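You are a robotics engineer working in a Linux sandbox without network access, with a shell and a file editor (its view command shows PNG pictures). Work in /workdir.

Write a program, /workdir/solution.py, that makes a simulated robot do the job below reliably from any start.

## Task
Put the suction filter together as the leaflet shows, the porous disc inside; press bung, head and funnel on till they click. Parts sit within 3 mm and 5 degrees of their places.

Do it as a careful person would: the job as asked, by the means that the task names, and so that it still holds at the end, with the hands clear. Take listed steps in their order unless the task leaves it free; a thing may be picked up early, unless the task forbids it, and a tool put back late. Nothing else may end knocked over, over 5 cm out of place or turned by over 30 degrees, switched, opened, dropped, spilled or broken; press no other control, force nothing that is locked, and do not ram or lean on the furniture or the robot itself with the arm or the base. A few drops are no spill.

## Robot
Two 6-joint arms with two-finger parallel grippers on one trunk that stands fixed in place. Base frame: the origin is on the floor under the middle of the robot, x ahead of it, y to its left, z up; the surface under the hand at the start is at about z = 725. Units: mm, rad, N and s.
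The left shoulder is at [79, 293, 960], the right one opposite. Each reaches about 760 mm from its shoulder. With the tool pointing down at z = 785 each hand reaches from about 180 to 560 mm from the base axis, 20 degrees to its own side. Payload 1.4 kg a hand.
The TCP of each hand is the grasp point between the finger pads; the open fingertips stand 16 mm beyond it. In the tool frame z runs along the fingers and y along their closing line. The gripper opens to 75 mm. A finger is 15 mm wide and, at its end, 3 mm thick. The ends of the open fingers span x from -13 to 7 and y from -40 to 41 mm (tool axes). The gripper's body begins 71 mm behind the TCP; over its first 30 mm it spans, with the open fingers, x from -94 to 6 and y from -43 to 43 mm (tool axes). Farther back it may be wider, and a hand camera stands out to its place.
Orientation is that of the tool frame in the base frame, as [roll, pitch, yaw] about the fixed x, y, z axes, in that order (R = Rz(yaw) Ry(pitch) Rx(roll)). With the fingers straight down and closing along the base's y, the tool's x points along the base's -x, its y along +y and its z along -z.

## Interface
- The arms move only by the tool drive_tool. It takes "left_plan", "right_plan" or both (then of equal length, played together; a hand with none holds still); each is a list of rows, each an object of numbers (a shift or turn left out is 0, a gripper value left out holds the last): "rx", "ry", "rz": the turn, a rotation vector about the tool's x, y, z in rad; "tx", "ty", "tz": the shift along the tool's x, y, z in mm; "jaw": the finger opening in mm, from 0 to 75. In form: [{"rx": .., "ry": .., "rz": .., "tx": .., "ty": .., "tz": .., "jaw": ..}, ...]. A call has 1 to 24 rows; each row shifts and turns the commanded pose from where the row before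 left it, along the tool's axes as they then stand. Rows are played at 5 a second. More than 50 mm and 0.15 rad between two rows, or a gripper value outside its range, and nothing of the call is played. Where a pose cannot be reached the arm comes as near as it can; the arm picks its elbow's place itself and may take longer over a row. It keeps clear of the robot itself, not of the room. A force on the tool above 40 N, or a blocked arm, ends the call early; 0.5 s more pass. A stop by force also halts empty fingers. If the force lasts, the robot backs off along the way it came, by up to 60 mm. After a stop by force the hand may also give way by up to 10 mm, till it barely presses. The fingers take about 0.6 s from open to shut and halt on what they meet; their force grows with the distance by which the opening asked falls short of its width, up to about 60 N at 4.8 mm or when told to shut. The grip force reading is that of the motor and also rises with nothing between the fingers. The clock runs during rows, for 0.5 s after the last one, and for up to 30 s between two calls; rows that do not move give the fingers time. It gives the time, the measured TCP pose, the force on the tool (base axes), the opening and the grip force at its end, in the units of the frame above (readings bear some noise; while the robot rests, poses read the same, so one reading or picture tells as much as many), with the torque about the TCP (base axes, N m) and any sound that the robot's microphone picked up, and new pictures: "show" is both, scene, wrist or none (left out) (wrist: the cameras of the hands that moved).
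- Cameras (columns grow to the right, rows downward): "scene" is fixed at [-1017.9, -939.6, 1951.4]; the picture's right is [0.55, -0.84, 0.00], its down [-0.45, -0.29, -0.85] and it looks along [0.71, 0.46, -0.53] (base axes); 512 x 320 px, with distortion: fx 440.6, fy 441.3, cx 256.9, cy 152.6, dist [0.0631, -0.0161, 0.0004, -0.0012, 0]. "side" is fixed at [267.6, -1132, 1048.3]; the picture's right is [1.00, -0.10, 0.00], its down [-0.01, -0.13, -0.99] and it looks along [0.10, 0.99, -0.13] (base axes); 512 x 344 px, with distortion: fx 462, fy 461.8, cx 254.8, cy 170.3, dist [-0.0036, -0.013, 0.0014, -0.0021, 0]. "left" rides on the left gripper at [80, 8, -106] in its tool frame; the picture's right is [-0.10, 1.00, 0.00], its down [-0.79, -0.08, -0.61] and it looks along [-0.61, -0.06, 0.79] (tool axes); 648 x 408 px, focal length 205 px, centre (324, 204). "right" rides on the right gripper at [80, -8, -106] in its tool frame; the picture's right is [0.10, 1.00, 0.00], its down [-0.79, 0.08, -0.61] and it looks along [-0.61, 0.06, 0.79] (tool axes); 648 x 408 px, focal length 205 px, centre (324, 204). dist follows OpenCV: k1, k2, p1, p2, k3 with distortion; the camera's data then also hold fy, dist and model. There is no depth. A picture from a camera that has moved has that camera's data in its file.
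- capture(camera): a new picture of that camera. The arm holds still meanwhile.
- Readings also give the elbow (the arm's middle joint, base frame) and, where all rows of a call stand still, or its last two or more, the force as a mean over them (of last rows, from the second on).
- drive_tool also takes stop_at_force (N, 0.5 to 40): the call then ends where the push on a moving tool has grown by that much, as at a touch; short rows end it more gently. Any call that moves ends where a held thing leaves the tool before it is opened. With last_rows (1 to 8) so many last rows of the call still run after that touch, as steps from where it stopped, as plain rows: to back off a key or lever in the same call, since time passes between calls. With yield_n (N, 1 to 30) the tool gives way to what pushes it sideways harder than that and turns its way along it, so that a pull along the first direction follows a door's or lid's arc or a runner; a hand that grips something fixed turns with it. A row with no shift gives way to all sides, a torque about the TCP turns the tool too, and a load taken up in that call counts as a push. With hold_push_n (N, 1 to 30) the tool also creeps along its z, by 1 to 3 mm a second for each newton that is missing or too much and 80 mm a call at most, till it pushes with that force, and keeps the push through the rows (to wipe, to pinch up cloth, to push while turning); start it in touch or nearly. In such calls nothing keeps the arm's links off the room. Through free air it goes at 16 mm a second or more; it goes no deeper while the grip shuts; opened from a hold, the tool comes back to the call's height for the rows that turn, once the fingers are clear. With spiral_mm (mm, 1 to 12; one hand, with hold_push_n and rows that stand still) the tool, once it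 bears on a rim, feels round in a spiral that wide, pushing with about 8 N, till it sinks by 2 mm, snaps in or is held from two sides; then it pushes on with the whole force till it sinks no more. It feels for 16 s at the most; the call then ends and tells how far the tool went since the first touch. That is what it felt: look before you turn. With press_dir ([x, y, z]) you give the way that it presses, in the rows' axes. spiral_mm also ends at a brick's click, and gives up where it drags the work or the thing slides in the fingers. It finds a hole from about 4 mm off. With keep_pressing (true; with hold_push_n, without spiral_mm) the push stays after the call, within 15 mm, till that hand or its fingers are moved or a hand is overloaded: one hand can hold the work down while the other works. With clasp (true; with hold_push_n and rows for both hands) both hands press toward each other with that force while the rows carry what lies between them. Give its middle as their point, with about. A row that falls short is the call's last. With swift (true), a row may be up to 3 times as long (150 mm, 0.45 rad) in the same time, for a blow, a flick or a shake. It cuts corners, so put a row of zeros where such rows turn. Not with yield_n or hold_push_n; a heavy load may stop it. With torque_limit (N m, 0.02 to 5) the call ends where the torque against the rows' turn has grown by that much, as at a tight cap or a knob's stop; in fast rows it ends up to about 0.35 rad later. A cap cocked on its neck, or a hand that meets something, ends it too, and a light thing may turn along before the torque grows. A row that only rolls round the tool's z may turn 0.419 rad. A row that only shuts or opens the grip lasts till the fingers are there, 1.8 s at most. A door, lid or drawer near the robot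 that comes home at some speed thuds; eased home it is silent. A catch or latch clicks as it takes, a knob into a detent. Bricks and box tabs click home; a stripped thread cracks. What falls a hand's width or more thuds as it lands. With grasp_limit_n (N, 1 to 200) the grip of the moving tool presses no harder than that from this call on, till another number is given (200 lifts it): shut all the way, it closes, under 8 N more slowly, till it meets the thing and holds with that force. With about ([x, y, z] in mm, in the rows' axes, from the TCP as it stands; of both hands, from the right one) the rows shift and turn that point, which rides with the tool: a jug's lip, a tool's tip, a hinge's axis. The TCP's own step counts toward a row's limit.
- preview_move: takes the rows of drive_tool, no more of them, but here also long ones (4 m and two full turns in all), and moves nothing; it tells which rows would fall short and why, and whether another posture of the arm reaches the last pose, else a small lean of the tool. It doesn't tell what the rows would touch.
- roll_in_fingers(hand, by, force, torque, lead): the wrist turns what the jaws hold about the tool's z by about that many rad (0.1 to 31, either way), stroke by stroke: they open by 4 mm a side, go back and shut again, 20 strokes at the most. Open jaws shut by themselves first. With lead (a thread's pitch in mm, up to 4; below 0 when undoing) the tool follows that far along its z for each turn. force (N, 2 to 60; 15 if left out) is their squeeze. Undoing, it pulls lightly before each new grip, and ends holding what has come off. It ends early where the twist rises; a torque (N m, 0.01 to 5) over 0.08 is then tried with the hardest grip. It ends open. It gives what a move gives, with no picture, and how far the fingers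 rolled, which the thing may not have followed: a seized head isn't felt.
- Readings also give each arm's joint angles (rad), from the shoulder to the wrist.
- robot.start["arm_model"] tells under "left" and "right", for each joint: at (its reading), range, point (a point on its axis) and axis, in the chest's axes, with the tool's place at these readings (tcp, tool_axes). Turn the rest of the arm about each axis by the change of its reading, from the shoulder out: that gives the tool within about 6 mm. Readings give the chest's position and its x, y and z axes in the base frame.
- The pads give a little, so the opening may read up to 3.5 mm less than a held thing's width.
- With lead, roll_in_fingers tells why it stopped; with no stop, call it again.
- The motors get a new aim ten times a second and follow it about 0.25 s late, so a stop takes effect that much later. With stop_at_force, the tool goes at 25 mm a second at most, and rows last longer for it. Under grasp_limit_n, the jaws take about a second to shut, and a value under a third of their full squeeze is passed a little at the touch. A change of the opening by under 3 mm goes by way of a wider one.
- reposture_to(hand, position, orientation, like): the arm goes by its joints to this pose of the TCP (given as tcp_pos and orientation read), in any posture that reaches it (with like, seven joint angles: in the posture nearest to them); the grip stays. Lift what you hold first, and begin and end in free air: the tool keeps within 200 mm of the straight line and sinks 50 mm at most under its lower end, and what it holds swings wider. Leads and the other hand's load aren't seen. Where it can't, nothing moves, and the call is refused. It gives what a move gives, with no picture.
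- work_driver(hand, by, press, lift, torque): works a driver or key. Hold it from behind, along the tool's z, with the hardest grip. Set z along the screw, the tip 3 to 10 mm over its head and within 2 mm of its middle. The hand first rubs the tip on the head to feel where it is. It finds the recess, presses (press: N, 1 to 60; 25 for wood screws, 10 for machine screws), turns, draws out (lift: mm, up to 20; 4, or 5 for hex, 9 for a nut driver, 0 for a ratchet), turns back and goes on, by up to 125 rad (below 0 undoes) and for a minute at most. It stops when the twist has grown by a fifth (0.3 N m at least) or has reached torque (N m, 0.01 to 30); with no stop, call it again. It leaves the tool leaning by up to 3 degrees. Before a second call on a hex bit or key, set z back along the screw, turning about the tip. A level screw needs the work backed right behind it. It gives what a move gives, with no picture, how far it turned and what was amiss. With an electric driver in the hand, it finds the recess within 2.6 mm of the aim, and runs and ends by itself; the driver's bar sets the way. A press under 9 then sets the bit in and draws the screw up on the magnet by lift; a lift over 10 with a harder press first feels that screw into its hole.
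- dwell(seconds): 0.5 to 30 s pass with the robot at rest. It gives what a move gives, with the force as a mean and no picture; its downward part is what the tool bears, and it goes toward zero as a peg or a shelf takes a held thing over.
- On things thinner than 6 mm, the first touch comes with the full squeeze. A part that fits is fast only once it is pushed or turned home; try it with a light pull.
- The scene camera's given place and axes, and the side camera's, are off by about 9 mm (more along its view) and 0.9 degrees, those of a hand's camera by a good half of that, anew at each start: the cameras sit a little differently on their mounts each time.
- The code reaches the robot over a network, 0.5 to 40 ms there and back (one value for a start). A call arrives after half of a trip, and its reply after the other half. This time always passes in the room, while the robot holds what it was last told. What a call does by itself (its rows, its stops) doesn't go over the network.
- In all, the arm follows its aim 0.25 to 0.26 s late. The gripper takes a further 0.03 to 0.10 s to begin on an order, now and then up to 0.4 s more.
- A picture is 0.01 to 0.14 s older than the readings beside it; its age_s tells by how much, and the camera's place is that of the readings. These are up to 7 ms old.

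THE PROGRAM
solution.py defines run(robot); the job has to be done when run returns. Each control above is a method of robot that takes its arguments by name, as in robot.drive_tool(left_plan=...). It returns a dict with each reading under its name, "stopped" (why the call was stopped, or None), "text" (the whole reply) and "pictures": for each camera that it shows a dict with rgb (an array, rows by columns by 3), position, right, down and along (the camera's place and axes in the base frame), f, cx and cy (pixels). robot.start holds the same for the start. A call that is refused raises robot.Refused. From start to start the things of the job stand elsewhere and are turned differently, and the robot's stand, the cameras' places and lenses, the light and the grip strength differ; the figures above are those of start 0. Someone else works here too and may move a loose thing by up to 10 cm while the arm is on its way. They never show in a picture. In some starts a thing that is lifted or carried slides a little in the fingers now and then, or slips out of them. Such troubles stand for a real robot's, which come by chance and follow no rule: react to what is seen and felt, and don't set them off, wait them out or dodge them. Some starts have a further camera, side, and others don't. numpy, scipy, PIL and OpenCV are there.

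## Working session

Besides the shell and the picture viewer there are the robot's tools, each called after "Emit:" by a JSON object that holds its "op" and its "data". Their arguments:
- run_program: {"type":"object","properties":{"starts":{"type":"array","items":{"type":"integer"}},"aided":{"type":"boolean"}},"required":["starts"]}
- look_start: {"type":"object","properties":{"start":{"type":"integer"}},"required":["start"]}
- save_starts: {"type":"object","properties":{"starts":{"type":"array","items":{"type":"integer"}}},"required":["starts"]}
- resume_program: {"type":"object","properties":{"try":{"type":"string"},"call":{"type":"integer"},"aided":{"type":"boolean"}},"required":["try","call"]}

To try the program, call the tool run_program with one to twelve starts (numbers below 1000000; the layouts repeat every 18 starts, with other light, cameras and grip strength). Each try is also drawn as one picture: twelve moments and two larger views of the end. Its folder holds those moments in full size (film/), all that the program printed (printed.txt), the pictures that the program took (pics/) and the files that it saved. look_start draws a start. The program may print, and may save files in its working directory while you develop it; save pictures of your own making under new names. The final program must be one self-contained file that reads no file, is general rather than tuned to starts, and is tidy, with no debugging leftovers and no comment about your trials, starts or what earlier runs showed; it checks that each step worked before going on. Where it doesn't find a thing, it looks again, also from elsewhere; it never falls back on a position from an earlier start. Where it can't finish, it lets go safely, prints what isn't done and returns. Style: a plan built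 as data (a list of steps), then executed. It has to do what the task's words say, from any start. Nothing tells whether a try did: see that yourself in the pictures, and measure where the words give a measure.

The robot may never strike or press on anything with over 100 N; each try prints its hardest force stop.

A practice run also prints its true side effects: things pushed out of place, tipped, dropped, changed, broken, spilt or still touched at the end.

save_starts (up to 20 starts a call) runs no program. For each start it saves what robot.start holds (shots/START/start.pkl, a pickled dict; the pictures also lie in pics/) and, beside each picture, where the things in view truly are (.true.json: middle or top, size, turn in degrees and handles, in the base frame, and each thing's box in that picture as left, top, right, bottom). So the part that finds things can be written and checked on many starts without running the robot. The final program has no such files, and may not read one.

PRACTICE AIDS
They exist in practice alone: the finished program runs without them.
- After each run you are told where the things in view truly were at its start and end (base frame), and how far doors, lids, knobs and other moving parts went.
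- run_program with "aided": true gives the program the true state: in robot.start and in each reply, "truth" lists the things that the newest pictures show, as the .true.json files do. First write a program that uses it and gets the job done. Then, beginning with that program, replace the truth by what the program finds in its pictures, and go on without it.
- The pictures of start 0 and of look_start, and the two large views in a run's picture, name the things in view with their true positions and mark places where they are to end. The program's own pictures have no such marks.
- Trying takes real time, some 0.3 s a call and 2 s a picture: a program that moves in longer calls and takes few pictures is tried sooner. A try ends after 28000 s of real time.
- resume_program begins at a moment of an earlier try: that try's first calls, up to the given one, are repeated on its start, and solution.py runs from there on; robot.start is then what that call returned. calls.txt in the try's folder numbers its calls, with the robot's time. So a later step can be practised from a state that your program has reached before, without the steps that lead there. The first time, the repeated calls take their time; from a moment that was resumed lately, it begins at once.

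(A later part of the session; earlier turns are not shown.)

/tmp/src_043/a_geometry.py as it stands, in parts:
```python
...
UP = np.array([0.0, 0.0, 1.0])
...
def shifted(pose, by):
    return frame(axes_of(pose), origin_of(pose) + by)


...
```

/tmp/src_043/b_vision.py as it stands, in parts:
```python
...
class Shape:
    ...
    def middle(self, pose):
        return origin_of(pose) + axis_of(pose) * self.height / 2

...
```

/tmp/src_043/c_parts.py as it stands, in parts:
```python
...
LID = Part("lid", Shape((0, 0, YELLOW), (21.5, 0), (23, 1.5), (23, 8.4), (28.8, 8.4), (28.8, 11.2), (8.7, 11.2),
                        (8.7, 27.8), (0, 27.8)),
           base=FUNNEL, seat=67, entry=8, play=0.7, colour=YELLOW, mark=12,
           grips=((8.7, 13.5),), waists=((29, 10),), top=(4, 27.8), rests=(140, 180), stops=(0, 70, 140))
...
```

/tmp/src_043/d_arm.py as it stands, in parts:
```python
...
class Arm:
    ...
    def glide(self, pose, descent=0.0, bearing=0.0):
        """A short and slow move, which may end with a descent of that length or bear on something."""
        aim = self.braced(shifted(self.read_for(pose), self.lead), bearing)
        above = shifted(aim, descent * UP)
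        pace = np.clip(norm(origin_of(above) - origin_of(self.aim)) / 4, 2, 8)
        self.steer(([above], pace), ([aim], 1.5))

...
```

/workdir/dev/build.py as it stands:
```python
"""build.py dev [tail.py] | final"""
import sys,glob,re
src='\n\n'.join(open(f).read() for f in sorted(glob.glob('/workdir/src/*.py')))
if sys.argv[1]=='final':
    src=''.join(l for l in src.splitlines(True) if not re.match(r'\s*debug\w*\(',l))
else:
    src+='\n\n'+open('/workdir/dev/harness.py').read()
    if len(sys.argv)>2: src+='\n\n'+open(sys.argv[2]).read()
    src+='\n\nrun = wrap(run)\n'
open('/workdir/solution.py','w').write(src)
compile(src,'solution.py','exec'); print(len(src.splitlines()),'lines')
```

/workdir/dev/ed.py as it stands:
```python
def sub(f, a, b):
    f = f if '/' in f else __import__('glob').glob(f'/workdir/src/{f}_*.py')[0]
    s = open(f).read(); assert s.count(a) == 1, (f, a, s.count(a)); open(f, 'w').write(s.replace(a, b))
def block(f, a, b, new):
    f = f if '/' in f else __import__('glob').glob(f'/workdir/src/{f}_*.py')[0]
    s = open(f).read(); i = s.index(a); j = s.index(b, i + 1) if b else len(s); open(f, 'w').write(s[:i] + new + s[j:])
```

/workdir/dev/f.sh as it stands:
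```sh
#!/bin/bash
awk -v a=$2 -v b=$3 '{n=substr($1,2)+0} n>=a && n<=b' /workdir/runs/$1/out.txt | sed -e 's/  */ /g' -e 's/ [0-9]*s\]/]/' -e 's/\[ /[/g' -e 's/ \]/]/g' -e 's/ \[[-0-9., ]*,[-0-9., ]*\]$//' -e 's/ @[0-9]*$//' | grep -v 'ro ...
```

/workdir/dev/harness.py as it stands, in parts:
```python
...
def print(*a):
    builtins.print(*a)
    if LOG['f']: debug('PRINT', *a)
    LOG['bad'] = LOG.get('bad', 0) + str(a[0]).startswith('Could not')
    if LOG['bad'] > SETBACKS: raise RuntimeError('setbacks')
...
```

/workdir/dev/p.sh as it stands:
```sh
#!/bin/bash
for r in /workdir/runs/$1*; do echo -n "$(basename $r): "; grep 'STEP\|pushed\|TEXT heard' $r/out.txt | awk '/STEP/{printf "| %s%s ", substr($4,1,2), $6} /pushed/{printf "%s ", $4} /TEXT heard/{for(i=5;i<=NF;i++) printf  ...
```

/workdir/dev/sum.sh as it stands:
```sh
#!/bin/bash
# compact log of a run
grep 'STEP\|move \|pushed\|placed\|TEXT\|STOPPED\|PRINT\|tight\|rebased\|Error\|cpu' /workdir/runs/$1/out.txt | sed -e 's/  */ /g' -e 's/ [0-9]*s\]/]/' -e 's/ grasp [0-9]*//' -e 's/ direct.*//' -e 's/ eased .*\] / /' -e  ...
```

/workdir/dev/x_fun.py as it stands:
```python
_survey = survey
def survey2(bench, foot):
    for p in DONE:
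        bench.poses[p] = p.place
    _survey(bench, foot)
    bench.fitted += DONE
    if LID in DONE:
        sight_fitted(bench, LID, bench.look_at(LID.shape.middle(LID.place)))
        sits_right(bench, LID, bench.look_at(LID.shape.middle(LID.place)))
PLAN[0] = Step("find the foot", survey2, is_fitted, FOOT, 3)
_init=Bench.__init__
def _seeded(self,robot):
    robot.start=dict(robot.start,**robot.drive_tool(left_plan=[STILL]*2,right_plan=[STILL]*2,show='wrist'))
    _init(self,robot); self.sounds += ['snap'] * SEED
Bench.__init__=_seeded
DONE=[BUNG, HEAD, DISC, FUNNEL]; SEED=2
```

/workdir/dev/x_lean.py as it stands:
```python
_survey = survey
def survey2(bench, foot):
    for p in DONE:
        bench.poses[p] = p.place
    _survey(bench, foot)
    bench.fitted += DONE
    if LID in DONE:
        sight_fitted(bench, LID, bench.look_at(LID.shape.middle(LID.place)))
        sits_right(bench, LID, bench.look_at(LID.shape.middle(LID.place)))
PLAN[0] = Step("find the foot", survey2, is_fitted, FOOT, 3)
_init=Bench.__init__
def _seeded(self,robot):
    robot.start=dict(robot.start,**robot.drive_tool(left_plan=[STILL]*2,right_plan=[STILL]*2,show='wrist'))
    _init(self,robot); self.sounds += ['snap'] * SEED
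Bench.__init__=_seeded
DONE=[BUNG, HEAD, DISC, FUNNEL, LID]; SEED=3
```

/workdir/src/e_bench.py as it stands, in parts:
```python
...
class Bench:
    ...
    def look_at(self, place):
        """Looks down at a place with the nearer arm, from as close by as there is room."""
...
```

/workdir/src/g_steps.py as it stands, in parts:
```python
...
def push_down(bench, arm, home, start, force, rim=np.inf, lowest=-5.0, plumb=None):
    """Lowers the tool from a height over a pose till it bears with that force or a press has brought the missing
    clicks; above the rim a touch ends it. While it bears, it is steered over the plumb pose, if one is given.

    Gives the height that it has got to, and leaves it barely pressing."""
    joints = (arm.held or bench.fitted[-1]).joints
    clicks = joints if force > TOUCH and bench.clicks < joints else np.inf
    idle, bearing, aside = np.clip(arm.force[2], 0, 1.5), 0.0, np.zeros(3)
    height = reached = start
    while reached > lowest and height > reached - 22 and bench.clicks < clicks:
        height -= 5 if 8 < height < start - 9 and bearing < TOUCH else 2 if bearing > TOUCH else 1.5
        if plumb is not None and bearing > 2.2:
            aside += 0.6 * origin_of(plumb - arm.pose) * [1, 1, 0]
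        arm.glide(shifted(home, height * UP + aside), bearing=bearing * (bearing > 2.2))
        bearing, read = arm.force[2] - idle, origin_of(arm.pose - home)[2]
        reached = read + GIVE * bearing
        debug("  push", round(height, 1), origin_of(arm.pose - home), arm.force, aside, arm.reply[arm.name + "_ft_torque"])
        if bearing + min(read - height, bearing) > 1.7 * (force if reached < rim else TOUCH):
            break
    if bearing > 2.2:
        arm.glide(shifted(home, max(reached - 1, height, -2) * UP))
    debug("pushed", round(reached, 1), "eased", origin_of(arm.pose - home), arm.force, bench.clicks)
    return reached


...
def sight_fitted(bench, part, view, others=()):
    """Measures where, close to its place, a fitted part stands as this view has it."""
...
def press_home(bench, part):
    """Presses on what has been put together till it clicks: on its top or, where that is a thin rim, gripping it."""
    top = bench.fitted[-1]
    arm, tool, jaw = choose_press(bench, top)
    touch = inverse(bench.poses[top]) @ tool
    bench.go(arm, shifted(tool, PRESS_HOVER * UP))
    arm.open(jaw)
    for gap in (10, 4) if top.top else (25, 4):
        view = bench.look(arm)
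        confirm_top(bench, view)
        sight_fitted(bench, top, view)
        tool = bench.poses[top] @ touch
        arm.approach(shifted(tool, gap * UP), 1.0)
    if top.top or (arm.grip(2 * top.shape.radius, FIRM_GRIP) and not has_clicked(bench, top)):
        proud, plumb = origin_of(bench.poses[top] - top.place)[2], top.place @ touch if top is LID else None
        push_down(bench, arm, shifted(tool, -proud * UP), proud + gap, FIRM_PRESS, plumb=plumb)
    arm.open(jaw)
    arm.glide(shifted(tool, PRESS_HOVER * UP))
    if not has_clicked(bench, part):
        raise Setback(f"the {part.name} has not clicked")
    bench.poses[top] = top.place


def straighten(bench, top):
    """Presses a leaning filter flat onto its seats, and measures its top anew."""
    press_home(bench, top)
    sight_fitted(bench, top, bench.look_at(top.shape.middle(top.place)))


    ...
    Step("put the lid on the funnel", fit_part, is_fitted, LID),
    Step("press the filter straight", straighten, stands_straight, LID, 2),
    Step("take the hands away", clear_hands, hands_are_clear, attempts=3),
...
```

Emit:
{"op": "resume_program", "data": {"try": "037_start5554", "call": 310}}

```text
start 5554: the program ran to its end; ended at 618 s after 61 calls; force stops 0; side effects: none; picture: runs/052_start5554/film.png
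truly, at the start (base frame, mm): porous disc middle [389.0, 355.0, 735.0], turned 149.0 degrees; funnel lid middle [431.0, -41.0, 747.0], turned 69.0 degrees; rubber bung middle [336.0, 224.0, 744.0], turned 102.0 degrees; filter head middle [331.0, -156.0, 753.0], turned -64.0 degrees; filter funnel middle [511.0, 324.0, 770.0], turned 107.0 degrees; filter set board middle [480.0, 90.0, 743.0], turned -90.0 degrees; suction foot middle [507.0, 90.0, 762.0], turned -90.0 degrees
truly, at the end (base frame, mm): funnel lid middle [506.0, 89.0, 907.0], turned 94.0 degrees; rubber bung middle [505.0, 90.0, 790.0], turned 8.0 degrees; filter head middle [506.0, 90.0, 804.0], turned -34.0 degrees; filter funnel middle [506.0, 90.0, 864.0], turned 81.0 degrees; folded teal t-shirt middle [474.0, -469.0, 754.0], turned -89.0 degrees; folded teal t-shirt middle [491.0, -464.0, 734.0], turned -91.0 degrees
The suction filter is put together.
```

```bash
cd /workdir && for r in runs/051* runs/052*; do echo $r; dev/f.sh $(basename $r) 30 200 | cut -c1-110 | grep -v 'route\|held\|refit\|check\|miss\|confirm'; done
```

```text
runs/051_start8100
[30] base funnel [26.87 -1.57 139.54] tilt 0.0 [-0. 0.] 
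[30] placed 1.06 [2.57 -1.55 -0.04] lid [29.44 -3.12 182.6] tilt 1.9 [1.4 -1.21] 
[30] STEP press the filter straight 1
[34] base lid [28.93 -2.83 182.87] tilt 0.0 [0. -0.] 
[39] base lid [29.64 -2.55 183.03] tilt 0.0 [0. -0.] 
[44] push 3.0 [-2.05 1.01 1.72] [3.24 -2.04 2.23] [0. 0. 0.]
[45] push 1.5 [-2.07 1.42 1.39] [2.95 -2.15 3.4] [0. 0. 0.]
[47] push -1.5 [-2.69 1.53 0.85] [0.77 -0.46 3.57] [-2.78 1.3 0.]
[48] push -3.0 [-2.99 1.32 0.68] [2.75 -1.49 6.15] [-3.95 1.92 0.]
[49] push -5.0 [-3.72 0.81 -0.19] [0.54 -0.1 6.98] [-4.93 2.66 0.]
[50] push -7.0 [-3.33 1.45 -0.2] [1.68 -1.04 9.59] [-5.49 3.7 0.]
[51] push -9.0 [-3.54 1.54 -0.68] [-1.7 0.98 8.44] [-6.27 4.37 0.]
[52] push -11.0 [-3.74 2.27 -0.81] [1.02 -0.88 12.09] [-6.93 4.98 0.]
[53] TEXT heard: pop
[53] push -13.0 [-4.93 2.24 -1.95] [-1.92 0.84 12.45] [-7.47 5.15 0.]
[54] push -15.0 [-4.94 2.75 -2.71] [-0.99 0.53 17.14] [-7.29 5.34 0.]
[55] push -17.0 [-5.63 3.46 -3.53] [-2.27 1.46 18.8] [-7.11 5.22 0.]
[56] push -19.0 [-5.92 4.39 -4.5] [-2.51 1.59 21.94] [-6.52 4.68 0.]
[57] TEXT heard: snap
[57] pushed -1.7 eased [1.78 -0.65 0.76] [-4.11 2.29 0.33] 3
[62] base lid [28.6 -2.85 183.05] tilt 0.0 [0. -0.] 
[62] STEP press the filter straight 2
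[66] base lid [28. -3.47 183.21] tilt 0.0 [0. 0.] 
[71] base lid [28.39 -2.47 183.2] tilt 0.0 [0. -0.] 
[74] push 3.2 [-1.4 0.78 3.04] [3.07 -2.03 0.9] [0. 0. 0.]
[75] push 1.7 [-1.11 0.07 2.86] [2.21 -1.43 0.85] [0. 0. 0.]
[77] push -1.3 [-2.01 1.09 1.13] [-2.27 1.03 -0.83] [-1.31 1.44 0.]
[78] push -2.8 [-1.33 1.4 0.81] [-1.27 0.49 2.44] [-1.31 1.44 0.]
[79] push -4.3 [-1.63 1.09 0.51] [0.64 -0.32 3.84] [-1.31 1.44 0.]
[80] TEXT heard: pop
[80] push -5.8 [-1.15 1.42 0.03] [-0.89 0.63 4.75] [-2.36 2.26 0.]
[81] push -7.8 [-1.68 1.22 -0.35] [1.4 -0.61 9.1] [-3.7 2.89 0.]
[82] TEXT heard: snap
[82] push -9.8 [-2.27 2.55 -0.78] [-1.45 0.71 7.15] [-4.73 3.64 0.]
[83] TEXT heard: pop
[83] push -11.8 [-2.7 2.35 -1.17] [0.78 -0.28 11.14] [-5.4 3.59 0.]
[84] push -13.8 [-3.18 2.02 -2.19] [-2.04 1.62 12.64] [-5.82 3.65 0.]
[85] push -15.8 [-4. 2.33 -2.77] [-0.73 0.57 17.47] [-5.94 3.92 0.]
[86] push -17.8 [-4.57 3.12 -3.15] [-1.95 1.73 17.86] [-5.58 4. 0.]
[87] push -19.8 [-4.79 3.44 -3.77] [-1.53 1.5 21.33] [-4.87 3.61 0.]
[88] TEXT heard: snap
[88] pushed -1.0 eased [0.14 0.3 1.19] [-2.41 1.39 -0.97] 3
[91] rebased [3.24 5.82 -6.48] [-3.62 1.95 -1.68]
[93] base lid [27.93 -1.55 182.79] tilt 0.0 [0. -0.] 
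[93] STEP take the hands away 1
[95] PRINT Not done: press the filter straight.
[95] cpu 6.443587369
runs/052_start5554
[30] base funnel [22.69 -1.09 139.24] tilt 0.0 [0. -0.] 
[30] placed 1.10 [-2.74 0.52 0.44] lid [19.95 -0.58 182.78] tilt 1.8 [-1.77 0.1] 
[30] STEP press the filter straight 1
[34] base lid [20.06 -0.83 182.7] tilt 0.0 [-0. 0.] 
[39] base lid [20.7 0.34 182.55] tilt 0.0 [-0. 0.] 
[42] push 2.5 [0.14 0.55 3.18] [0.18 -0.49 1.35] [0. 0. 0.]
[43] push 1.0 [1.21 -0.44 1.76] [2.25 -0.63 3.98] [0. 0. 0.]
[44] push -0.5 [2.51 -0.72 1.39] [1.03 -0.3 2.76] [1.85 0.06 0.]
[45] TEXT heard: pop
[45] push -2.0 [5.38 -1.58 0.79] [-0.52 0.32 4.67] [1.85 0.06 0.]
[46] TEXT heard: snap
[46] push -3.5 [5.15 -1.07 0.5] [2.69 -1.02 7.51] [1.2 0.81 0.]
[47] push -5.5 [5.04 -1.36 0.02] [1.92 -0.63 9.6] [0.69 1.24 0.]
[48] push -7.5 [4.92 -0.74 -0.52] [-1.21 0.38 9.32] [0.25 1.86 0.]
[49] push -9.5 [5.03 -1.04 -1.02] [0.4 -0.03 12.54] [-0.13 2.1 0.]
[50] push -11.5 [4.81 -0.31 -1.34] [-1.1 0.39 13.15] [-0.57 2.51 0.]
[51] TEXT heard: pop
[51] push -13.5 [4.4 0.01 -1.71] [0.82 0.02 14.94] [-0.88 2.49 0.]
[52] TEXT heard: snap
[52] push -15.5 [3.58 -1.02 -2.07] [0.04 0.39 16.82] [-0.94 2.29 0.]
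[53] TEXT heard: pop
[53] push -17.5 [3.89 0.63 -2.85] [-0.5 0.33 19.24] [-0.51 2.69 0.]
[54] TEXT heard: snap
[54] pushed -0.5 eased [4.36 -1.58 1.34] [0.02 -0.02 3.25] 3
[59] base lid [25.54 -1.31 182.64] tilt 0.0 [0. -0.] 
[59] STEP take the hands away 1
[61] PRINT The suction filter is put together.
[61] cpu 6.59138543
```

```bash
cd /workdir && cat > /tmp/e6.py <<'EOF'
from ed import *
sub('g', """        arm.glide(shifted(home, max(reached - 1, height, -2) * UP))
""", """        arm.glide(shifted(home if plumb is None else plumb, max(reached - 1, height, -2) * UP))
""")
sub('g', '''    bench.poses[top] = top.place


def straighten(bench, top):
    """Presses a leaning filter flat onto its seats, and measures its top anew."""
    press_home(bench, top)
    sight_fitted(bench, top, bench.look_at(top.shape.middle(top.place)))
''', '''    bench.poses[top] = top.place
    if top is LID:
        sight_fitted(bench, top, bench.look_at(top.shape.middle(top.place)))
''')
sub('g', '''    """Presses on what has been put together till it clicks: on its top or, where that is a thin rim, gripping it."""
''', '''    """Presses on what has been put together till it clicks: on its top or, where that is a thin rim, gripping it.

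    The whole filter is tall enough to lean, so it is steered upright as it is pressed, and then measured anew."""
''')
sub('g', 'straight", straighten,', 'straight", press_home,')
EOF
PYTHONPATH=dev python /tmp/e6.py; sed -i 's/SEED=3/SEED=2/' dev/x_lean.py; python dev/build.py dev dev/x_lean.py; for r in 040_start6151 040_start6707 037_start5888 034_start1022; do dev/sum.sh $r | tail -7 | grep 'STEP press'; done
```

```text
1863 lines
[274] STEP press the funnel on till it clicks 1
[279] STEP press the funnel on till it clicks 1
[265] STEP press the funnel on till it clicks 1
[240] STEP press the funnel on till it clicks 1
```

Emit:
{"op": "resume_program", "data": {"try": "040_start6151", "call": 274}}

```text
start 6151: the program ran to its end; ended at 518 s after 48 calls; force stops 0; side effects: none; picture: runs/053_start6151/film.png
truly, at the start (base frame, mm): porous disc middle [297.0, 137.0, 735.0], turned 133.0 degrees; funnel lid middle [351.0, -165.0, 747.0], turned -143.0 degrees; rubber bung middle [507.0, 217.0, 747.0], turned 104.0 degrees; filter head middle [317.0, -70.0, 761.0], turned -163.0 degrees; filter funnel middle [447.0, 108.0, 770.0], turned 77.0 degrees; suction foot middle [457.0, -10.0, 762.0], turned -90.0 degrees; filter set board middle [430.0, -10.0, 743.0], turned -90.0 degrees
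truly, at the end (base frame, mm): porous disc middle [456.0, -10.0, 832.0], turned 178.0 degrees; funnel lid middle [456.0, -10.0, 907.0], turned -143.0 degrees; rubber bung middle [455.0, -10.0, 790.0], turned 74.0 degrees; filter head middle [456.0, -10.0, 804.0], turned 178.0 degrees; filter funnel middle [456.0, -10.0, 864.0], turned 86.0 degrees; folded teal t-shirt middle [424.0, -569.0, 754.0], turned -89.0 degrees; folded teal t-shirt middle [441.0, -564.0, 734.0], turned -91.0 degrees
The suction filter is put together.
```

Emit:
{"op": "resume_program", "data": {"try": "040_start6707", "call": 279}}

```text
start 6707: the program ran to its end; ended at 560 s after 56 calls; force stops 0; side effects: none; picture: runs/054_start6707/film.png
truly, at the start (base frame, mm): porous disc middle [510.0, 181.0, 735.0], turned 88.0 degrees; funnel lid middle [420.0, -181.0, 747.0], turned 93.0 degrees; rubber bung middle [241.0, 83.0, 744.0], turned -87.0 degrees; filter head middle [283.0, -19.0, 761.0], turned 51.0 degrees; filter funnel middle [327.0, 225.0, 770.0], turned 117.0 degrees; suction foot middle [407.0, 40.0, 762.0], turned -90.0 degrees; filter set board middle [380.0, 40.0, 743.0], turned -90.0 degrees; suction filter leaflet middle [689.0, 62.0, 858.0], turned -88.0 degrees
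truly, at the end (base frame, mm): porous disc middle [406.0, 40.0, 832.0], turned 46.0 degrees; funnel lid middle [406.0, 40.0, 907.0], turned 121.0 degrees; rubber bung middle [405.0, 40.0, 790.0], turned 125.0 degrees; filter head middle [405.0, 40.0, 804.0], turned 70.0 degrees; filter funnel middle [406.0, 40.0, 864.0], turned 137.0 degrees; folded teal t-shirt middle [374.0, -519.0, 754.0], turned -89.0 degrees; folded teal t-shirt middle [391.0, -514.0, 734.0], turned -91.0 degrees
The suction filter is put together.
```

Emit:
{"op": "resume_program", "data": {"try": "037_start5888", "call": 265}}

```text
start 5888: the program ran to its end; ended at 516 s after 54 calls; force stops 0; side effects: none; picture: runs/055_start5888/film.png
truly, at the start (base frame, mm): porous disc middle [226.0, 34.0, 731.0], turned -64.0 degrees; funnel lid middle [249.0, -237.0, 744.0], turned 54.0 degrees; rubber bung middle [477.0, 237.0, 739.0], turned -180.0 degrees; filter head middle [468.0, 83.0, 761.0], turned -137.0 degrees; filter funnel middle [274.0, -123.0, 770.0], turned 62.0 degrees; suction foot middle [407.0, -60.0, 762.0], turned -90.0 degrees; filter set board middle [380.0, -60.0, 743.0], turned -90.0 degrees
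truly, at the end (base frame, mm): funnel lid middle [406.0, -59.0, 907.0], turned -85.0 degrees; rubber bung middle [405.0, -60.0, 790.0], turned 150.0 degrees; filter head middle [405.0, -60.0, 804.0], turned -144.0 degrees; filter funnel middle [406.0, -60.0, 864.0], turned 33.0 degrees; folded teal t-shirt middle [374.0, -619.0, 754.0], turned -89.0 degrees; folded teal t-shirt middle [391.0, -614.0, 734.0], turned -91.0 degrees; suction foot middle [407.0, -60.0, 762.0], turned -90.0 degrees; filter set board middle [380.0, -60.0, 743.0], turned -90.0 degrees
truly, parts that move: brown sample box left lid wing turns from 90 (shut) to 0 (open) degrees: 0 at the start, 0 to 0 on the way, 0 at the end; brown sample box left back ear turns from 90 (shut) to 0 (open) degrees: 0 at the start, 0 to 0 on the way, 0 at the end
The suction filter is put together.
```

Emit:
{"op": "resume_program", "data": {"try": "034_start1022", "call": 240}}

```text
start 1022: the program ran to its end; ended at 450 s after 50 calls; force stops 0; side effects: none; picture: runs/056_start1022/film.png
truly, at the start (base frame, mm): porous disc middle [321.0, 113.0, 739.0], turned 100.0 degrees; funnel lid middle [375.0, -312.0, 747.0], turned 14.0 degrees; rubber bung middle [395.0, 132.0, 747.0], turned 132.0 degrees; filter head middle [469.0, 83.0, 761.0], turned 174.0 degrees; filter funnel middle [318.0, -136.0, 770.0], turned -85.0 degrees; suction foot middle [457.0, -110.0, 762.0], turned -90.0 degrees; filter set board middle [430.0, -110.0, 743.0], turned -90.0 degrees; suction filter leaflet middle [694.0, -133.0, 858.0], turned -84.0 degrees
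truly, at the end (base frame, mm): porous disc middle [456.0, -110.0, 832.0], turned 61.0 degrees; funnel lid middle [456.0, -110.0, 907.0], turned 35.0 degrees; rubber bung middle [455.0, -110.0, 790.0], turned 111.0 degrees; filter head middle [455.0, -110.0, 804.0], turned 155.0 degrees; filter funnel middle [456.0, -110.0, 864.0], turned -114.0 degrees; folded teal t-shirt middle [424.0, -669.0, 754.0], turned -89.0 degrees; folded teal t-shirt middle [441.0, -664.0, 734.0], turned -91.0 degrees; filter set board middle [430.0, -110.0, 743.0], turned -90.0 degrees; suction foot middle [457.0, -110.0, 762.0], turned -90.0 degrees
The suction filter is put together.
```

```bash
cd /workdir && for r in runs/05[3-6]*; do echo $r; dev/f.sh $(basename $r) 0 200 | cut -c1-110 | grep -v 'route\|held\|refit\|check\|miss\|confirm\|push \|True'; done
```

```text
runs/053_start6151
[1] STEP find the foot 1
[27] base lid [25.05 0.44 182.38] tilt 0.0 [0. 0.] 
[30] base funnel [25.73 0.7 139.3] tilt 0.0 [-0. 0.] 
[30] placed 1.14 [-0.2 -0.28 -0.31] lid [25.53 0.42 182.09] tilt 0.2 [0.14 0.1] 
[30] STEP press the funnel on till it clicks 1
[34] base lid [25.75 -0.7 182.42] tilt 0.0 [0. 0.] 
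[39] base lid [25.53 -0.5 182.53] tilt 0.0 [0. 0.] 
[41] TEXT heard: snap
[41] pushed 1.4 eased [-0.75 -1.09 1.31] [3.24 2.33 1.72] 3
[46] base lid [25.18 0.48 182.51] tilt 0.0 [0. 0.] 
[46] STEP take the hands away 1
[48] PRINT The suction filter is put together.
[48] cpu 6.7594408260000005
runs/054_start6707
[1] STEP find the foot 1
[29] base lid [25.57 -0.61 182.52] tilt 0.0 [0. -0.] 
[32] base funnel [25.49 -0.38 139.42] tilt 0.0 [-0. -0.] 
[32] placed 1.09 [-0.3 -0.29 0.31] lid [25.19 -0.67 182.83] tilt 0.5 [0.21 -0.49] 
[32] STEP press the funnel on till it clicks 1
[36] base lid [25.55 -1.1 182.65] tilt 0.0 [0. -0.] 
[41] base lid [26.29 -0.3 182.33] tilt 0.0 [0. -0.] 
[48] TEXT heard: snap
[49] pushed 1.3 eased [0.47 -0.26 1.12] [-1.8 0.91 2.45] 3
[54] base lid [25.31 -0.53 182.69] tilt 0.0 [0. -0.] 
[54] STEP take the hands away 1
[56] PRINT The suction filter is put together.
[56] cpu 6.54513201
runs/055_start5888
[1] STEP find the foot 1
[30] base lid [25.13 1.28 182.39] tilt 0.0 [0. 0.] 
[33] base funnel [25.43 0.51 139.41] tilt 0.0 [-0. 0.] 
[33] placed 1.14 [-0.37 0.63 0.03] lid [25.05 1.14 182.54] tilt 0.5 [0.38 0.37] 
[33] STEP press the funnel on till it clicks 1
[38] base lid [25.24 1.18 182.59] tilt 0.0 [0. 0.] 
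[42] base lid [25.5 1.21 182.36] tilt 0.0 [0. 0.] 
[46] TEXT heard: snap
[46] pushed 0.3 eased [-0.46 -0.09 0.08] [1.58 1.12 2.81] 3
[51] base lid [25.6 0.74 182.52] tilt 0.0 [0. 0.] 
[51] STEP take the hands away 1
[54] PRINT The suction filter is put together.
[54] cpu 7.77171022
runs/056_start1022
[1] STEP find the foot 1
[27] base lid [26.17 -0.27 182.69] tilt 0.0 [-0. -0.] 
[30] base funnel [25.85 0.14 139.53] tilt 0.0 [0. -0.] 
[30] placed 1.16 [0.54 -0.51 -0.01] lid [26.39 -0.37 182.62] tilt 0.4 [0.06 -0.35] 
[30] STEP press the funnel on till it clicks 1
[34] base lid [26.37 -0.67 182.79] tilt 0.0 [0. -0.] 
[39] base lid [26.27 -0.9 183.05] tilt 0.0 [0. -0.] 
[43] TEXT heard: snap
[43] pushed 0.7 eased [-0.07 0.02 0.53] [0.67 0.54 1.45] 3
[48] base lid [25.93 -0.01 182.45] tilt 0.0 [0. -0.] 
[48] STEP take the hands away 1
[50] PRINT The suction filter is put together.
[50] cpu 6.41532253
```

```bash
cd /workdir && python dev/build.py dev dev/x_fun.py
```

```text
1863 lines
```

Emit:
{"op": "resume_program", "data": {"try": "042_start8100", "call": 169}}

```text
start 8100: the program ran to its end; ended at 594 s after 176 calls; force stops 0; side effects: none; picture: runs/057_start8100/film.png
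truly, at the start (base frame, mm): porous disc middle [286.0, -27.0, 731.0], turned 170.0 degrees; funnel lid middle [364.0, -186.0, 747.0], turned 78.0 degrees; rubber bung middle [484.0, 229.0, 747.0], turned -126.0 degrees; filter head middle [535.0, -143.0, 761.0], turned 152.0 degrees; filter funnel middle [299.0, 176.0, 768.0], turned 101.0 degrees; folded teal t-shirt middle [424.0, -519.0, 754.0], turned -89.0 degrees; suction foot middle [457.0, 40.0, 762.0], turned -90.0 degrees; filter set board middle [430.0, 40.0, 743.0], turned -90.0 degrees; folded teal t-shirt middle [441.0, -514.0, 734.0], turned -91.0 degrees
truly, at the end (base frame, mm): funnel lid middle [456.0, 40.0, 907.0], turned 157.0 degrees; rubber bung middle [455.0, 40.0, 790.0], turned -147.0 degrees; filter head middle [455.0, 40.0, 804.0], turned -168.0 degrees; filter funnel middle [455.0, 40.0, 864.0], turned 151.0 degrees; folded teal t-shirt middle [424.0, -519.0, 754.0], turned -89.0 degrees; folded teal t-shirt middle [441.0, -514.0, 734.0], turned -91.0 degrees
truly, parts that move: brown sample box left lid wing turns from 90 (shut) to 0 (open) degrees: 0 at the start, 0 to 0 on the way, 0 at the end; brown sample box left back ear turns from 90 (shut) to 0 (open) degrees: 0 at the start, 0 to 0 on the way, 0 at the end
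Could not press the funnel on till it clicks this time: the funnel has not clicked.
Could not press the funnel on till it clicks this time: the funnel has not clicked.
Could not press the funnel on till it clicks this time: the funnel has not clicked.
Could not press the funnel on till it clicks this time: the funnel has come out of its place.
The suction filter is put together.
```

```bash
cd /workdir && dev/sum.sh 057_start8100; grep -h -A1 confirm runs/057*/out.txt | grep check; python dev/build.py dev
```

```text
[1] STEP find the foot 1
[22] STEP press the funnel on till it clicks 1
[36] PRINT Could not press the funnel on till it clicks this time: the funnel has not clicked.
[36] STEP press the funnel on till it clicks 2
[50] PRINT Could not press the funnel on till it clicks this time: the funnel has not clicked.
[50] STEP press the funnel on till it clicks 3
[65] PRINT Could not press the funnel on till it clicks this time: the funnel has not clicked.
[65] STEP press the funnel on till it clicks 4
[73] PRINT Could not press the funnel on till it clicks this time: the funnel has come out of its place.
[73] STEP put the funnel on the head 1
[86] move funnel 0 lean 20.0 costs 2.1 2.9 4.9
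[124] snap, pop
[127] snap
[128] pushed -1.0 3
[131] placed 0.77 [ 0.23 0.12 -0.27] funnel [ 25.82 0.82 139.05] tilt 0.2 [-0.04 0.22] 
[131] STEP put the lid on the funnel 1
[131] move lid 1 lean 35.0 costs 2.2 5.7 7.8
[171] pushed 0.9 3
[174] placed 1.15 [ 0.14 -0.79 0.57] lid [ 25.54 -0.53 182.76] tilt 0.1 [-0.02 0.05] 
[174] STEP take the hands away 1
[176] PRINT The suction filter is put together.
[176] cpu 44.006212055999995
[27 313s]   check funnel 0.34 0.83
[32 322s]   check funnel 0.31 0.83
[39 333s]   check funnel 0.33 0.83
[43 340s]   check funnel 0.32 0.83
[53 357s]   check funnel 0.35 0.83
[58 366s]   check funnel 0.33 0.83
[68 382s]   check funnel 0.32 0.83
[73 391s]   check funnel 0.3 0.83
[106 476s]   check disc 0.24 0.2
[109 481s]   check disc 0.0 0.0
[114 490s]   check disc 0.0 0.0
[155 559s]   check funnel 0.78 0.71
[160 569s]   check funnel 0.78 0.68
[164 576s]   check funnel 0.73 0.64
1845 lines
```

Emit:
{"op": "run_program", "data": {"starts": [8401,8402,8403,8404,8405,8406,8407,8408,8409,8410,8411,8412]}}

```text
start 8401: the program ran to its end; ended at 426 s after 260 calls; force stops 0; side effects: none; picture: runs/058_start8401/film.png
truly, at the start (base frame, mm): porous disc middle [297.0, 137.0, 735.0], turned 133.0 degrees; funnel lid middle [351.0, -165.0, 747.0], turned -143.0 degrees; rubber bung middle [507.0, 217.0, 747.0], turned 104.0 degrees; filter head middle [317.0, -70.0, 761.0], turned -163.0 degrees; filter funnel middle [447.0, 108.0, 770.0], turned 77.0 degrees; suction foot middle [457.0, -10.0, 762.0], turned -90.0 degrees; filter set board middle [430.0, -10.0, 743.0], turned -90.0 degrees
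truly, at the end (base frame, mm): porous disc middle [456.0, -10.0, 833.0], turned 116.0 degrees; funnel lid middle [456.0, -10.0, 908.0], turned -142.0 degrees; rubber bung middle [455.0, -10.0, 790.0], turned 83.0 degrees; filter head middle [456.0, -10.0, 805.0], turned 178.0 degrees; filter funnel middle [456.0, -10.0, 865.0], turned 86.0 degrees; folded teal t-shirt middle [424.0, -569.0, 754.0], turned -89.0 degrees; folded teal t-shirt middle [441.0, -564.0, 734.0], turned -91.0 degrees
The disc is no longer where it was.
Could not lay the disc into the head this time: something has been moved.
The suction filter is put together.

start 8402: the program ran to its end; ended at 437 s after 270 calls; force stops 0; side effects: none; picture: runs/058_start8402/film.png
truly, at the start (base frame, mm): porous disc middle [321.0, 113.0, 739.0], turned 100.0 degrees; funnel lid middle [375.0, -312.0, 747.0], turned 14.0 degrees; rubber bung middle [395.0, 132.0, 747.0], turned 132.0 degrees; filter head middle [469.0, 83.0, 761.0], turned 174.0 degrees; filter funnel middle [318.0, -136.0, 770.0], turned -85.0 degrees; suction foot middle [457.0, -110.0, 762.0], turned -90.0 degrees; filter set board middle [430.0, -110.0, 743.0], turned -90.0 degrees; suction filter leaflet middle [694.0, -133.0, 858.0], turned -84.0 degrees
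truly, at the end (base frame, mm): porous disc middle [455.0, -110.0, 832.0], turned 70.0 degrees; funnel lid middle [455.0, -110.0, 907.0], turned 63.0 degrees; rubber bung middle [455.0, -110.0, 790.0], turned 111.0 degrees; filter head middle [456.0, -110.0, 804.0], turned 164.0 degrees; filter funnel middle [455.0, -110.0, 864.0], turned -104.0 degrees; folded teal t-shirt middle [424.0, -669.0, 754.0], turned -89.0 degrees; folded teal t-shirt middle [441.0, -664.0, 734.0], turned -91.0 degrees; filter set board middle [430.0, -110.0, 743.0], turned -90.0 degrees; suction foot middle [457.0, -110.0, 762.0], turned -90.0 degrees
The suction filter is put together.

start 8403: the program ran to its end; ended at 407 s after 248 calls; force stops 0; side effects: none; picture: runs/058_start8403/film.png
truly, at the start (base frame, mm): porous disc middle [446.0, 183.0, 739.0], turned 177.0 degrees; funnel lid middle [334.0, -184.0, 747.0], turned 66.0 degrees; rubber bung middle [493.0, -28.0, 747.0], turned 180.0 degrees; filter head middle [273.0, -304.0, 761.0], turned -155.0 degrees; filter funnel middle [243.0, -61.0, 767.0], turned 82.0 degrees; suction foot middle [407.0, -60.0, 762.0], turned -90.0 degrees; filter set board middle [380.0, -60.0, 743.0], turned -90.0 degrees; suction filter leaflet middle [677.0, -110.0, 858.0], turned -89.0 degrees; folded teal t-shirt middle [374.0, -619.0, 754.0], turned -89.0 degrees; folded teal t-shirt middle [391.0, -614.0, 734.0], turned -91.0 degrees
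truly, at the end (base frame, mm): porous disc middle [406.0, -59.0, 832.0], turned 147.0 degrees; funnel lid middle [405.0, -60.0, 907.0], turned 67.0 degrees; rubber bung middle [405.0, -60.0, 790.0], turned -161.0 degrees; filter head middle [406.0, -60.0, 804.0], turned -168.0 degrees; filter funnel middle [405.0, -60.0, 864.0], turned 173.0 degrees; folded teal t-shirt middle [374.0, -619.0, 754.0], turned -89.0 degrees; folded teal t-shirt middle [391.0, -614.0, 734.0], turned -91.0 degrees; suction foot middle [407.0, -60.0, 762.0], turned -90.0 degrees; filter set board middle [380.0, -60.0, 743.0], turned -90.0 degrees
The head is no longer where it was.
Could not put the head into the bung this time: something has been moved.
The suction filter is put together.

start 8404: the program ran to its end; ended at 593 s after 363 calls; force stops 0; side effects: none; picture: runs/058_start8404/film.png
truly, at the start (base frame, mm): porous disc middle [396.0, 94.0, 735.0], turned 117.0 degrees; funnel lid middle [389.0, -87.0, 739.0], turned -175.0 degrees; rubber bung middle [464.0, -86.0, 747.0], turned 9.0 degrees; filter head middle [377.0, -304.0, 753.0], turned 161.0 degrees; filter funnel middle [560.0, 134.0, 770.0], turned 47.0 degrees; filter set board middle [530.0, -60.0, 743.0], turned -90.0 degrees; suction foot middle [557.0, -60.0, 762.0], turned -90.0 degrees
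truly, at the end (base frame, mm): porous disc middle [556.0, -60.0, 832.0], turned 137.0 degrees; funnel lid middle [556.0, -60.0, 907.0], turned 143.0 degrees; rubber bung middle [556.0, -60.0, 790.0], turned 8.0 degrees; filter head middle [556.0, -60.0, 804.0], turned 161.0 degrees; filter funnel middle [556.0, -60.0, 864.0], turned 25.0 degrees; folded teal t-shirt middle [524.0, -619.0, 754.0], turned -89.0 degrees; folded teal t-shirt middle [541.0, -614.0, 734.0], turned -91.0 degrees
Could not put the lid on the funnel this time: the right arm was stopped (stopped in row 9 (right hand): the held thing left the tool; the commanded pose is now the measured one).
The suction filter is put together.

start 8405: the program ran to its end; ended at 512 s after 305 calls; force stops 0; side effects: none; picture: runs/058_start8405/film.png
truly, at the start (base frame, mm): porous disc middle [517.0, -17.0, 731.0], turned -144.0 degrees; funnel lid middle [376.0, -270.0, 745.0], turned 96.0 degrees; rubber bung middle [229.0, 96.0, 746.0], turned -100.0 degrees; filter head middle [255.0, -74.0, 753.0], turned -134.0 degrees; filter funnel middle [450.0, 181.0, 770.0], turned 78.0 degrees; suction foot middle [407.0, -10.0, 762.0], turned -90.0 degrees; filter set board middle [380.0, -10.0, 743.0], turned -90.0 degrees; suction filter leaflet middle [651.0, 28.0, 858.0], turned -91.0 degrees
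truly, at the end (base frame, mm): porous disc middle [405.0, -10.0, 833.0], turned -124.0 degrees; funnel lid middle [404.0, -10.0, 908.0], turned 174.0 degrees; rubber bung middle [405.0, -10.0, 790.0], turned 9.0 degrees; filter head middle [405.0, -10.0, 805.0], turned 177.0 degrees; filter funnel middle [405.0, -10.0, 865.0], turned 58.0 degrees; folded teal t-shirt middle [374.0, -569.0, 754.0], turned -89.0 degrees; folded teal t-shirt middle [391.0, -564.0, 734.0], turned -91.0 degrees
The suction filter is put together.

start 8406: the program ran to its end; ended at 435 s after 263 calls; force stops 0; side effects: none; picture: runs/058_start8406/film.png
truly, at the start (base frame, mm): porous disc middle [286.0, -27.0, 731.0], turned 170.0 degrees; funnel lid middle [364.0, -186.0, 747.0], turned 78.0 degrees; rubber bung middle [484.0, 229.0, 747.0], turned -126.0 degrees; filter head middle [535.0, -143.0, 761.0], turned 152.0 degrees; filter funnel middle [299.0, 176.0, 768.0], turned 101.0 degrees; suction foot middle [457.0, 40.0, 762.0], turned -90.0 degrees; filter set board middle [430.0, 40.0, 743.0], turned -90.0 degrees
truly, at the end (base frame, mm): funnel lid middle [454.0, 40.0, 907.0], turned 68.0 degrees; rubber bung middle [455.0, 40.0, 790.0], turned -152.0 degrees; filter head middle [455.0, 40.0, 804.0], turned -168.0 degrees; filter funnel middle [455.0, 40.0, 864.0], turned 154.0 degrees; folded teal t-shirt middle [424.0, -519.0, 754.0], turned -89.0 degrees; folded teal t-shirt middle [441.0, -514.0, 734.0], turned -91.0 degrees
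truly, parts that move: brown sample box left lid wing turns from 90 (shut) to 0 (open) degrees: 0 at the start, 0 to 0 on the way, 0 at the end
The bung is no longer where it was.
Could not put the bung into the foot this time: something has been moved.
The suction filter is put together.

start 8407: the program ran to its end; ended at 427 s after 264 calls; force stops 0; side effects: none; picture: runs/058_start8407/film.png
truly, at the start (base frame, mm): porous disc middle [515.0, 267.0, 731.0], turned 90.0 degrees; funnel lid middle [323.0, -108.0, 747.0], turned 50.0 degrees; rubber bung middle [354.0, 148.0, 747.0], turned 89.0 degrees; filter head middle [351.0, -259.0, 761.0], turned -160.0 degrees; filter funnel middle [561.0, 29.0, 768.0], turned 2.0 degrees; suction foot middle [457.0, -10.0, 762.0], turned -90.0 degrees; filter set board middle [430.0, -10.0, 743.0], turned -90.0 degrees
truly, at the end (base frame, mm): porous disc middle [455.0, -10.0, 832.0], turned 109.0 degrees; funnel lid middle [456.0, -10.0, 908.0], turned 41.0 degrees; rubber bung middle [455.0, -10.0, 790.0], turned 78.0 degrees; filter head middle [456.0, -10.0, 804.0], turned -149.0 degrees; filter funnel middle [456.0, -10.0, 864.0], turned -17.0 degrees; folded teal t-shirt middle [424.0, -569.0, 754.0], turned -89.0 degrees; folded teal t-shirt middle [441.0, -564.0, 734.0], turned -91.0 degrees
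The suction filter is put together.

start 8408: the program ran to its end; ended at 434 s after 261 calls; force stops 0; side effects: none; picture: runs/058_start8408/film.png
truly, at the start (base frame, mm): porous disc middle [226.0, 34.0, 731.0], turned -64.0 degrees; funnel lid middle [249.0, -237.0, 744.0], turned 54.0 degrees; rubber bung middle [477.0, 237.0, 739.0], turned -180.0 degrees; filter head middle [468.0, 83.0, 761.0], turned -137.0 degrees; filter funnel middle [274.0, -123.0, 770.0], turned 62.0 degrees; suction foot middle [407.0, -60.0, 762.0], turned -90.0 degrees; filter set board middle [380.0, -60.0, 743.0], turned -90.0 degrees; suction filter leaflet middle [665.0, 24.0, 858.0], turned -90.0 degrees
truly, at the end (base frame, mm): porous disc middle [406.0, -60.0, 832.0], turned -124.0 degrees; funnel lid middle [406.0, -61.0, 907.0], turned -6.0 degrees; rubber bung middle [405.0, -60.0, 790.0], turned 150.0 degrees; filter head middle [405.0, -60.0, 804.0], turned -147.0 degrees; filter funnel middle [406.0, -60.0, 864.0], turned 33.0 degrees; folded teal t-shirt middle [374.0, -619.0, 754.0], turned -89.0 degrees; folded teal t-shirt middle [391.0, -614.0, 734.0], turned -91.0 degrees; suction foot middle [407.0, -60.0, 762.0], turned -90.0 degrees; filter set board middle [380.0, -60.0, 743.0], turned -90.0 degrees
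The suction filter is put together.

start 8409: the program ran to its end; ended at 459 s after 278 calls; force stops 0; side effects: none; picture: runs/058_start8409/film.png
truly, at the start (base frame, mm): porous disc middle [233.0, 133.0, 731.0], turned 70.0 degrees; funnel lid middle [315.0, -282.0, 747.0], turned 150.0 degrees; rubber bung middle [400.0, 55.0, 747.0], turned 158.0 degrees; filter head middle [455.0, -230.0, 761.0], turned -164.0 degrees; filter funnel middle [226.0, -75.0, 762.0], turned 8.0 degrees; suction foot middle [407.0, -60.0, 762.0], turned -90.0 degrees; filter set board middle [380.0, -60.0, 743.0], turned -90.0 degrees; suction filter leaflet middle [658.0, -128.0, 858.0], turned -87.0 degrees; folded teal t-shirt middle [374.0, -619.0, 754.0], turned -89.0 degrees; folded teal t-shirt middle [391.0, -614.0, 734.0], turned -91.0 degrees
truly, at the end (base frame, mm): porous disc middle [405.0, -60.0, 832.0], turned 169.0 degrees; funnel lid middle [405.0, -59.0, 908.0], turned 141.0 degrees; rubber bung middle [405.0, -60.0, 790.0], turned 138.0 degrees; filter head middle [405.0, -60.0, 804.0], turned -75.0 degrees; filter funnel middle [405.0, -60.0, 864.0], turned 168.0 degrees; folded teal t-shirt middle [374.0, -619.0, 754.0], turned -89.0 degrees; folded teal t-shirt middle [391.0, -614.0, 734.0], turned -91.0 degrees; suction foot middle [407.0, -60.0, 762.0], turned -90.0 degrees; filter set board middle [380.0, -60.0, 743.0], turned -90.0 degrees
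The suction filter is put together.

start 8410: the program ran to its end; ended at 471 s after 283 calls; force stops 0; side effects: none; picture: runs/058_start8410/film.png
truly, at the start (base frame, mm): porous disc middle [479.0, 214.0, 739.0], turned -143.0 degrees; funnel lid middle [249.0, 118.0, 744.0], turned -87.0 degrees; rubber bung middle [276.0, 4.0, 747.0], turned -167.0 degrees; filter head middle [429.0, -197.0, 761.0], turned 31.0 degrees; filter funnel middle [364.0, 260.0, 767.0], turned -132.0 degrees; suction foot middle [407.0, -10.0, 762.0], turned -90.0 degrees; filter set board middle [380.0, -10.0, 743.0], turned -90.0 degrees; suction filter leaflet middle [655.0, -74.0, 858.0], turned -80.0 degrees
truly, at the end (base frame, mm): porous disc middle [405.0, -9.0, 833.0], turned 179.0 degrees; funnel lid middle [405.0, -10.0, 908.0], turned 148.0 degrees; rubber bung middle [405.0, -10.0, 790.0], turned 163.0 degrees; filter head middle [405.0, -10.0, 805.0], turned 6.0 degrees; filter funnel middle [405.0, -10.0, 864.0], turned 153.0 degrees; folded teal t-shirt middle [374.0, -569.0, 754.0], turned -89.0 degrees; folded teal t-shirt middle [391.0, -564.0, 734.0], turned -91.0 degrees
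The suction filter is put together.

start 8411: the program ran to its end; ended at 571 s after 335 calls; force stops 0; side effects: none; picture: runs/058_start8411/film.png
truly, at the start (base frame, mm): porous disc middle [406.0, 99.0, 739.0], turned 175.0 degrees; funnel lid middle [387.0, -61.0, 747.0], turned 180.0 degrees; rubber bung middle [623.0, 268.0, 744.0], turned -80.0 degrees; filter head middle [551.0, -162.0, 761.0], turned 34.0 degrees; filter funnel middle [412.0, 250.0, 770.0], turned -13.0 degrees; folded teal t-shirt middle [474.0, -519.0, 754.0], turned -89.0 degrees; folded teal t-shirt middle [491.0, -514.0, 734.0], turned -91.0 degrees; suction foot middle [507.0, 40.0, 762.0], turned -90.0 degrees; filter set board middle [480.0, 40.0, 743.0], turned -90.0 degrees
truly, at the end (base frame, mm): porous disc middle [506.0, 41.0, 832.0], turned 174.0 degrees; funnel lid middle [506.0, 41.0, 907.0], turned -160.0 degrees; rubber bung middle [505.0, 41.0, 790.0], turned 71.0 degrees; filter head middle [506.0, 41.0, 804.0], turned 29.0 degrees; filter funnel middle [506.0, 41.0, 864.0], turned -35.0 degrees; folded teal t-shirt middle [474.0, -519.0, 754.0], turned -89.0 degrees; folded teal t-shirt middle [491.0, -514.0, 734.0], turned -91.0 degrees
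truly, parts that move: brown sample box left lid wing turns from 90 (shut) to 0 (open) degrees: 0 at the start, 0 to 0 on the way, 0 at the end; brown sample box left back ear turns from 90 (shut) to 0 (open) degrees: 0 at the start, 0 to 0 on the way, 0 at the end
Could not put the bung into the foot this time: the bung lies otherwise than it seemed from afar.
Could not put the bung into the foot this time: the left arm was stopped (stopped in row 7 (left hand): the held thing left the tool; the commanded pose is now the measured one).
The suction filter is put together.

start 8412: the program ran to its end; ended at 443 s after 267 calls; force stops 0; side effects: none; picture: runs/058_start8412/film.png
truly, at the start (base frame, mm): porous disc middle [473.0, 53.0, 739.0], turned -68.0 degrees; funnel lid middle [392.0, -204.0, 747.0], turned 120.0 degrees; rubber bung middle [510.0, 159.0, 747.0], turned 134.0 degrees; filter head middle [402.0, -84.0, 761.0], turned -141.0 degrees; filter funnel middle [314.0, 87.0, 762.0], turned 153.0 degrees; filter set board middle [480.0, -60.0, 743.0], turned -90.0 degrees; suction foot middle [507.0, -60.0, 762.0], turned -90.0 degrees
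truly, at the end (base frame, mm): porous disc middle [505.0, -60.0, 833.0], turned -70.0 degrees; funnel lid middle [506.0, -60.0, 908.0], turned 130.0 degrees; rubber bung middle [505.0, -60.0, 790.0], turned 109.0 degrees; filter head middle [506.0, -60.0, 805.0], turned -139.0 degrees; filter funnel middle [506.0, -60.0, 865.0], turned 123.0 degrees; folded teal t-shirt middle [474.0, -619.0, 754.0], turned -89.0 degrees; folded teal t-shirt middle [491.0, -614.0, 734.0], turned -91.0 degrees
The suction filter is put together.
```

```bash
cd /workdir && dev/p.sh 058 | cut -c1-230; grep -h -A1 confirm runs/058*/out.txt | grep check | awk '{print $(NF-2), $(NF-1), $NF}' | python -c "
import sys,collections
D=collections.defaultdict(list)
for l in sys.stdin:
    a,b,c=l.split(); D[a].append((float(b),float(c)))
for k,v in D.items(): print(k,len(v),'visible',sum(x[1]>0.4 for x in v),sorted(x for x in v if x[1]>0.33)[:8])
"
```

```text
058_start8401: | pubung 14.2 6.1 | prbung S 1.7 | puhead S 0.4 | ladisc | ladisc 0.9 | pufunnel S -0.4 | pulid 1.8  
058_start8402: | pubung 4.1 | prbung S -0.3 | puhead S 0.2 | ladisc 2.2 | pufunnel SP S P -0.8 | prfunnel S | pulid 2.0  
058_start8403: | pubung 5.1 | prbung S 0.5 | puhead T | puhead S 1.0 | ladisc P S 2.0 | pufunnel S P -0.9 S | pulid 1.7  
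058_start8404: | pubung 4.6 | prbung S 0.2 | puhead S P -0.7 | prhead S -0.6 | ladisc 1.6 | pufunnel 7.7 6.4 5.8 P S -1.3 | prfunnel S 4.6 | pulid | pulid 0.8  
058_start8405: | pubung -0.2 | pubung 2.5 | prbung S 0.4 | puhead S P 1.3 | prhead S 0.7 | ladisc 1.7 | pufunnel S 0.5 | pulid 2.0  
058_start8406: | pubung | pubung 7.0 | prbung S 1.5 | puhead S -0.6 | ladisc 2.7 | pufunnel S 0.0 | pulid 0.3  
058_start8407: | pubung 3.5 | prbung S 0.2 | puhead S 0.9 | ladisc 1.9 | pufunnel S 0.0 | pulid 1.5  
058_start8408: | pubung 3.8 | prbung S 1.5 | puhead S -0.9 | ladisc 2.0 | pufunnel SP S P -0.7 S | pulid 1.6  
058_start8409: | pubung 5.8 | prbung S -0.1 | puhead S 0.1 | ladisc 3.0 P | prhead S 0.4 | pufunnel S -0.6 | pulid 1.8  
058_start8410: | pubung 13.6 3.4 | prbung S 0.1 | puhead S 0.5 | ladisc P 5.4 S 3.2 | pufunnel S -0.7 | pulid 1.7  
058_start8411: | pubung | pubung 0.0 | pubung | pubung 2.0 | prbung S -0.7 | puhead S 4.2 | ladisc 1.6 | pufunnel SP S 0.7 | pulid 2.0  
058_start8412: | pubung 2.5 | prbung S 0.3 | puhead S 0.5 | ladisc 4.0 | pufunnel SP S 0.6 | pulid 1.7  
bung 60 visible 60 [(0.78, 0.6), (0.8, 0.58), (0.8, 0.6), (0.82, 0.61), (0.83, 0.57), (0.84, 0.61), (0.85, 0.57), (0.85, 0.57)]
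head 41 visible 38 [(0.39, 0.37), (0.42, 0.35), (0.54, 0.36), (0.67, 0.44), (0.67, 0.45), (0.67, 0.47), (0.68, 0.42), (0.68, 0.5)]
disc 41 visible 2 [(0.7, 0.61), (0.73, 0.56), (0.96, 0.37), (0.96, 0.37)]
funnel 40 visible 40 [(0.56, 0.6), (0.64, 0.63), (0.68, 0.55), (0.69, 0.6), (0.7, 0.63), (0.71, 0.59), (0.72, 0.61), (0.72, 0.61)]
```

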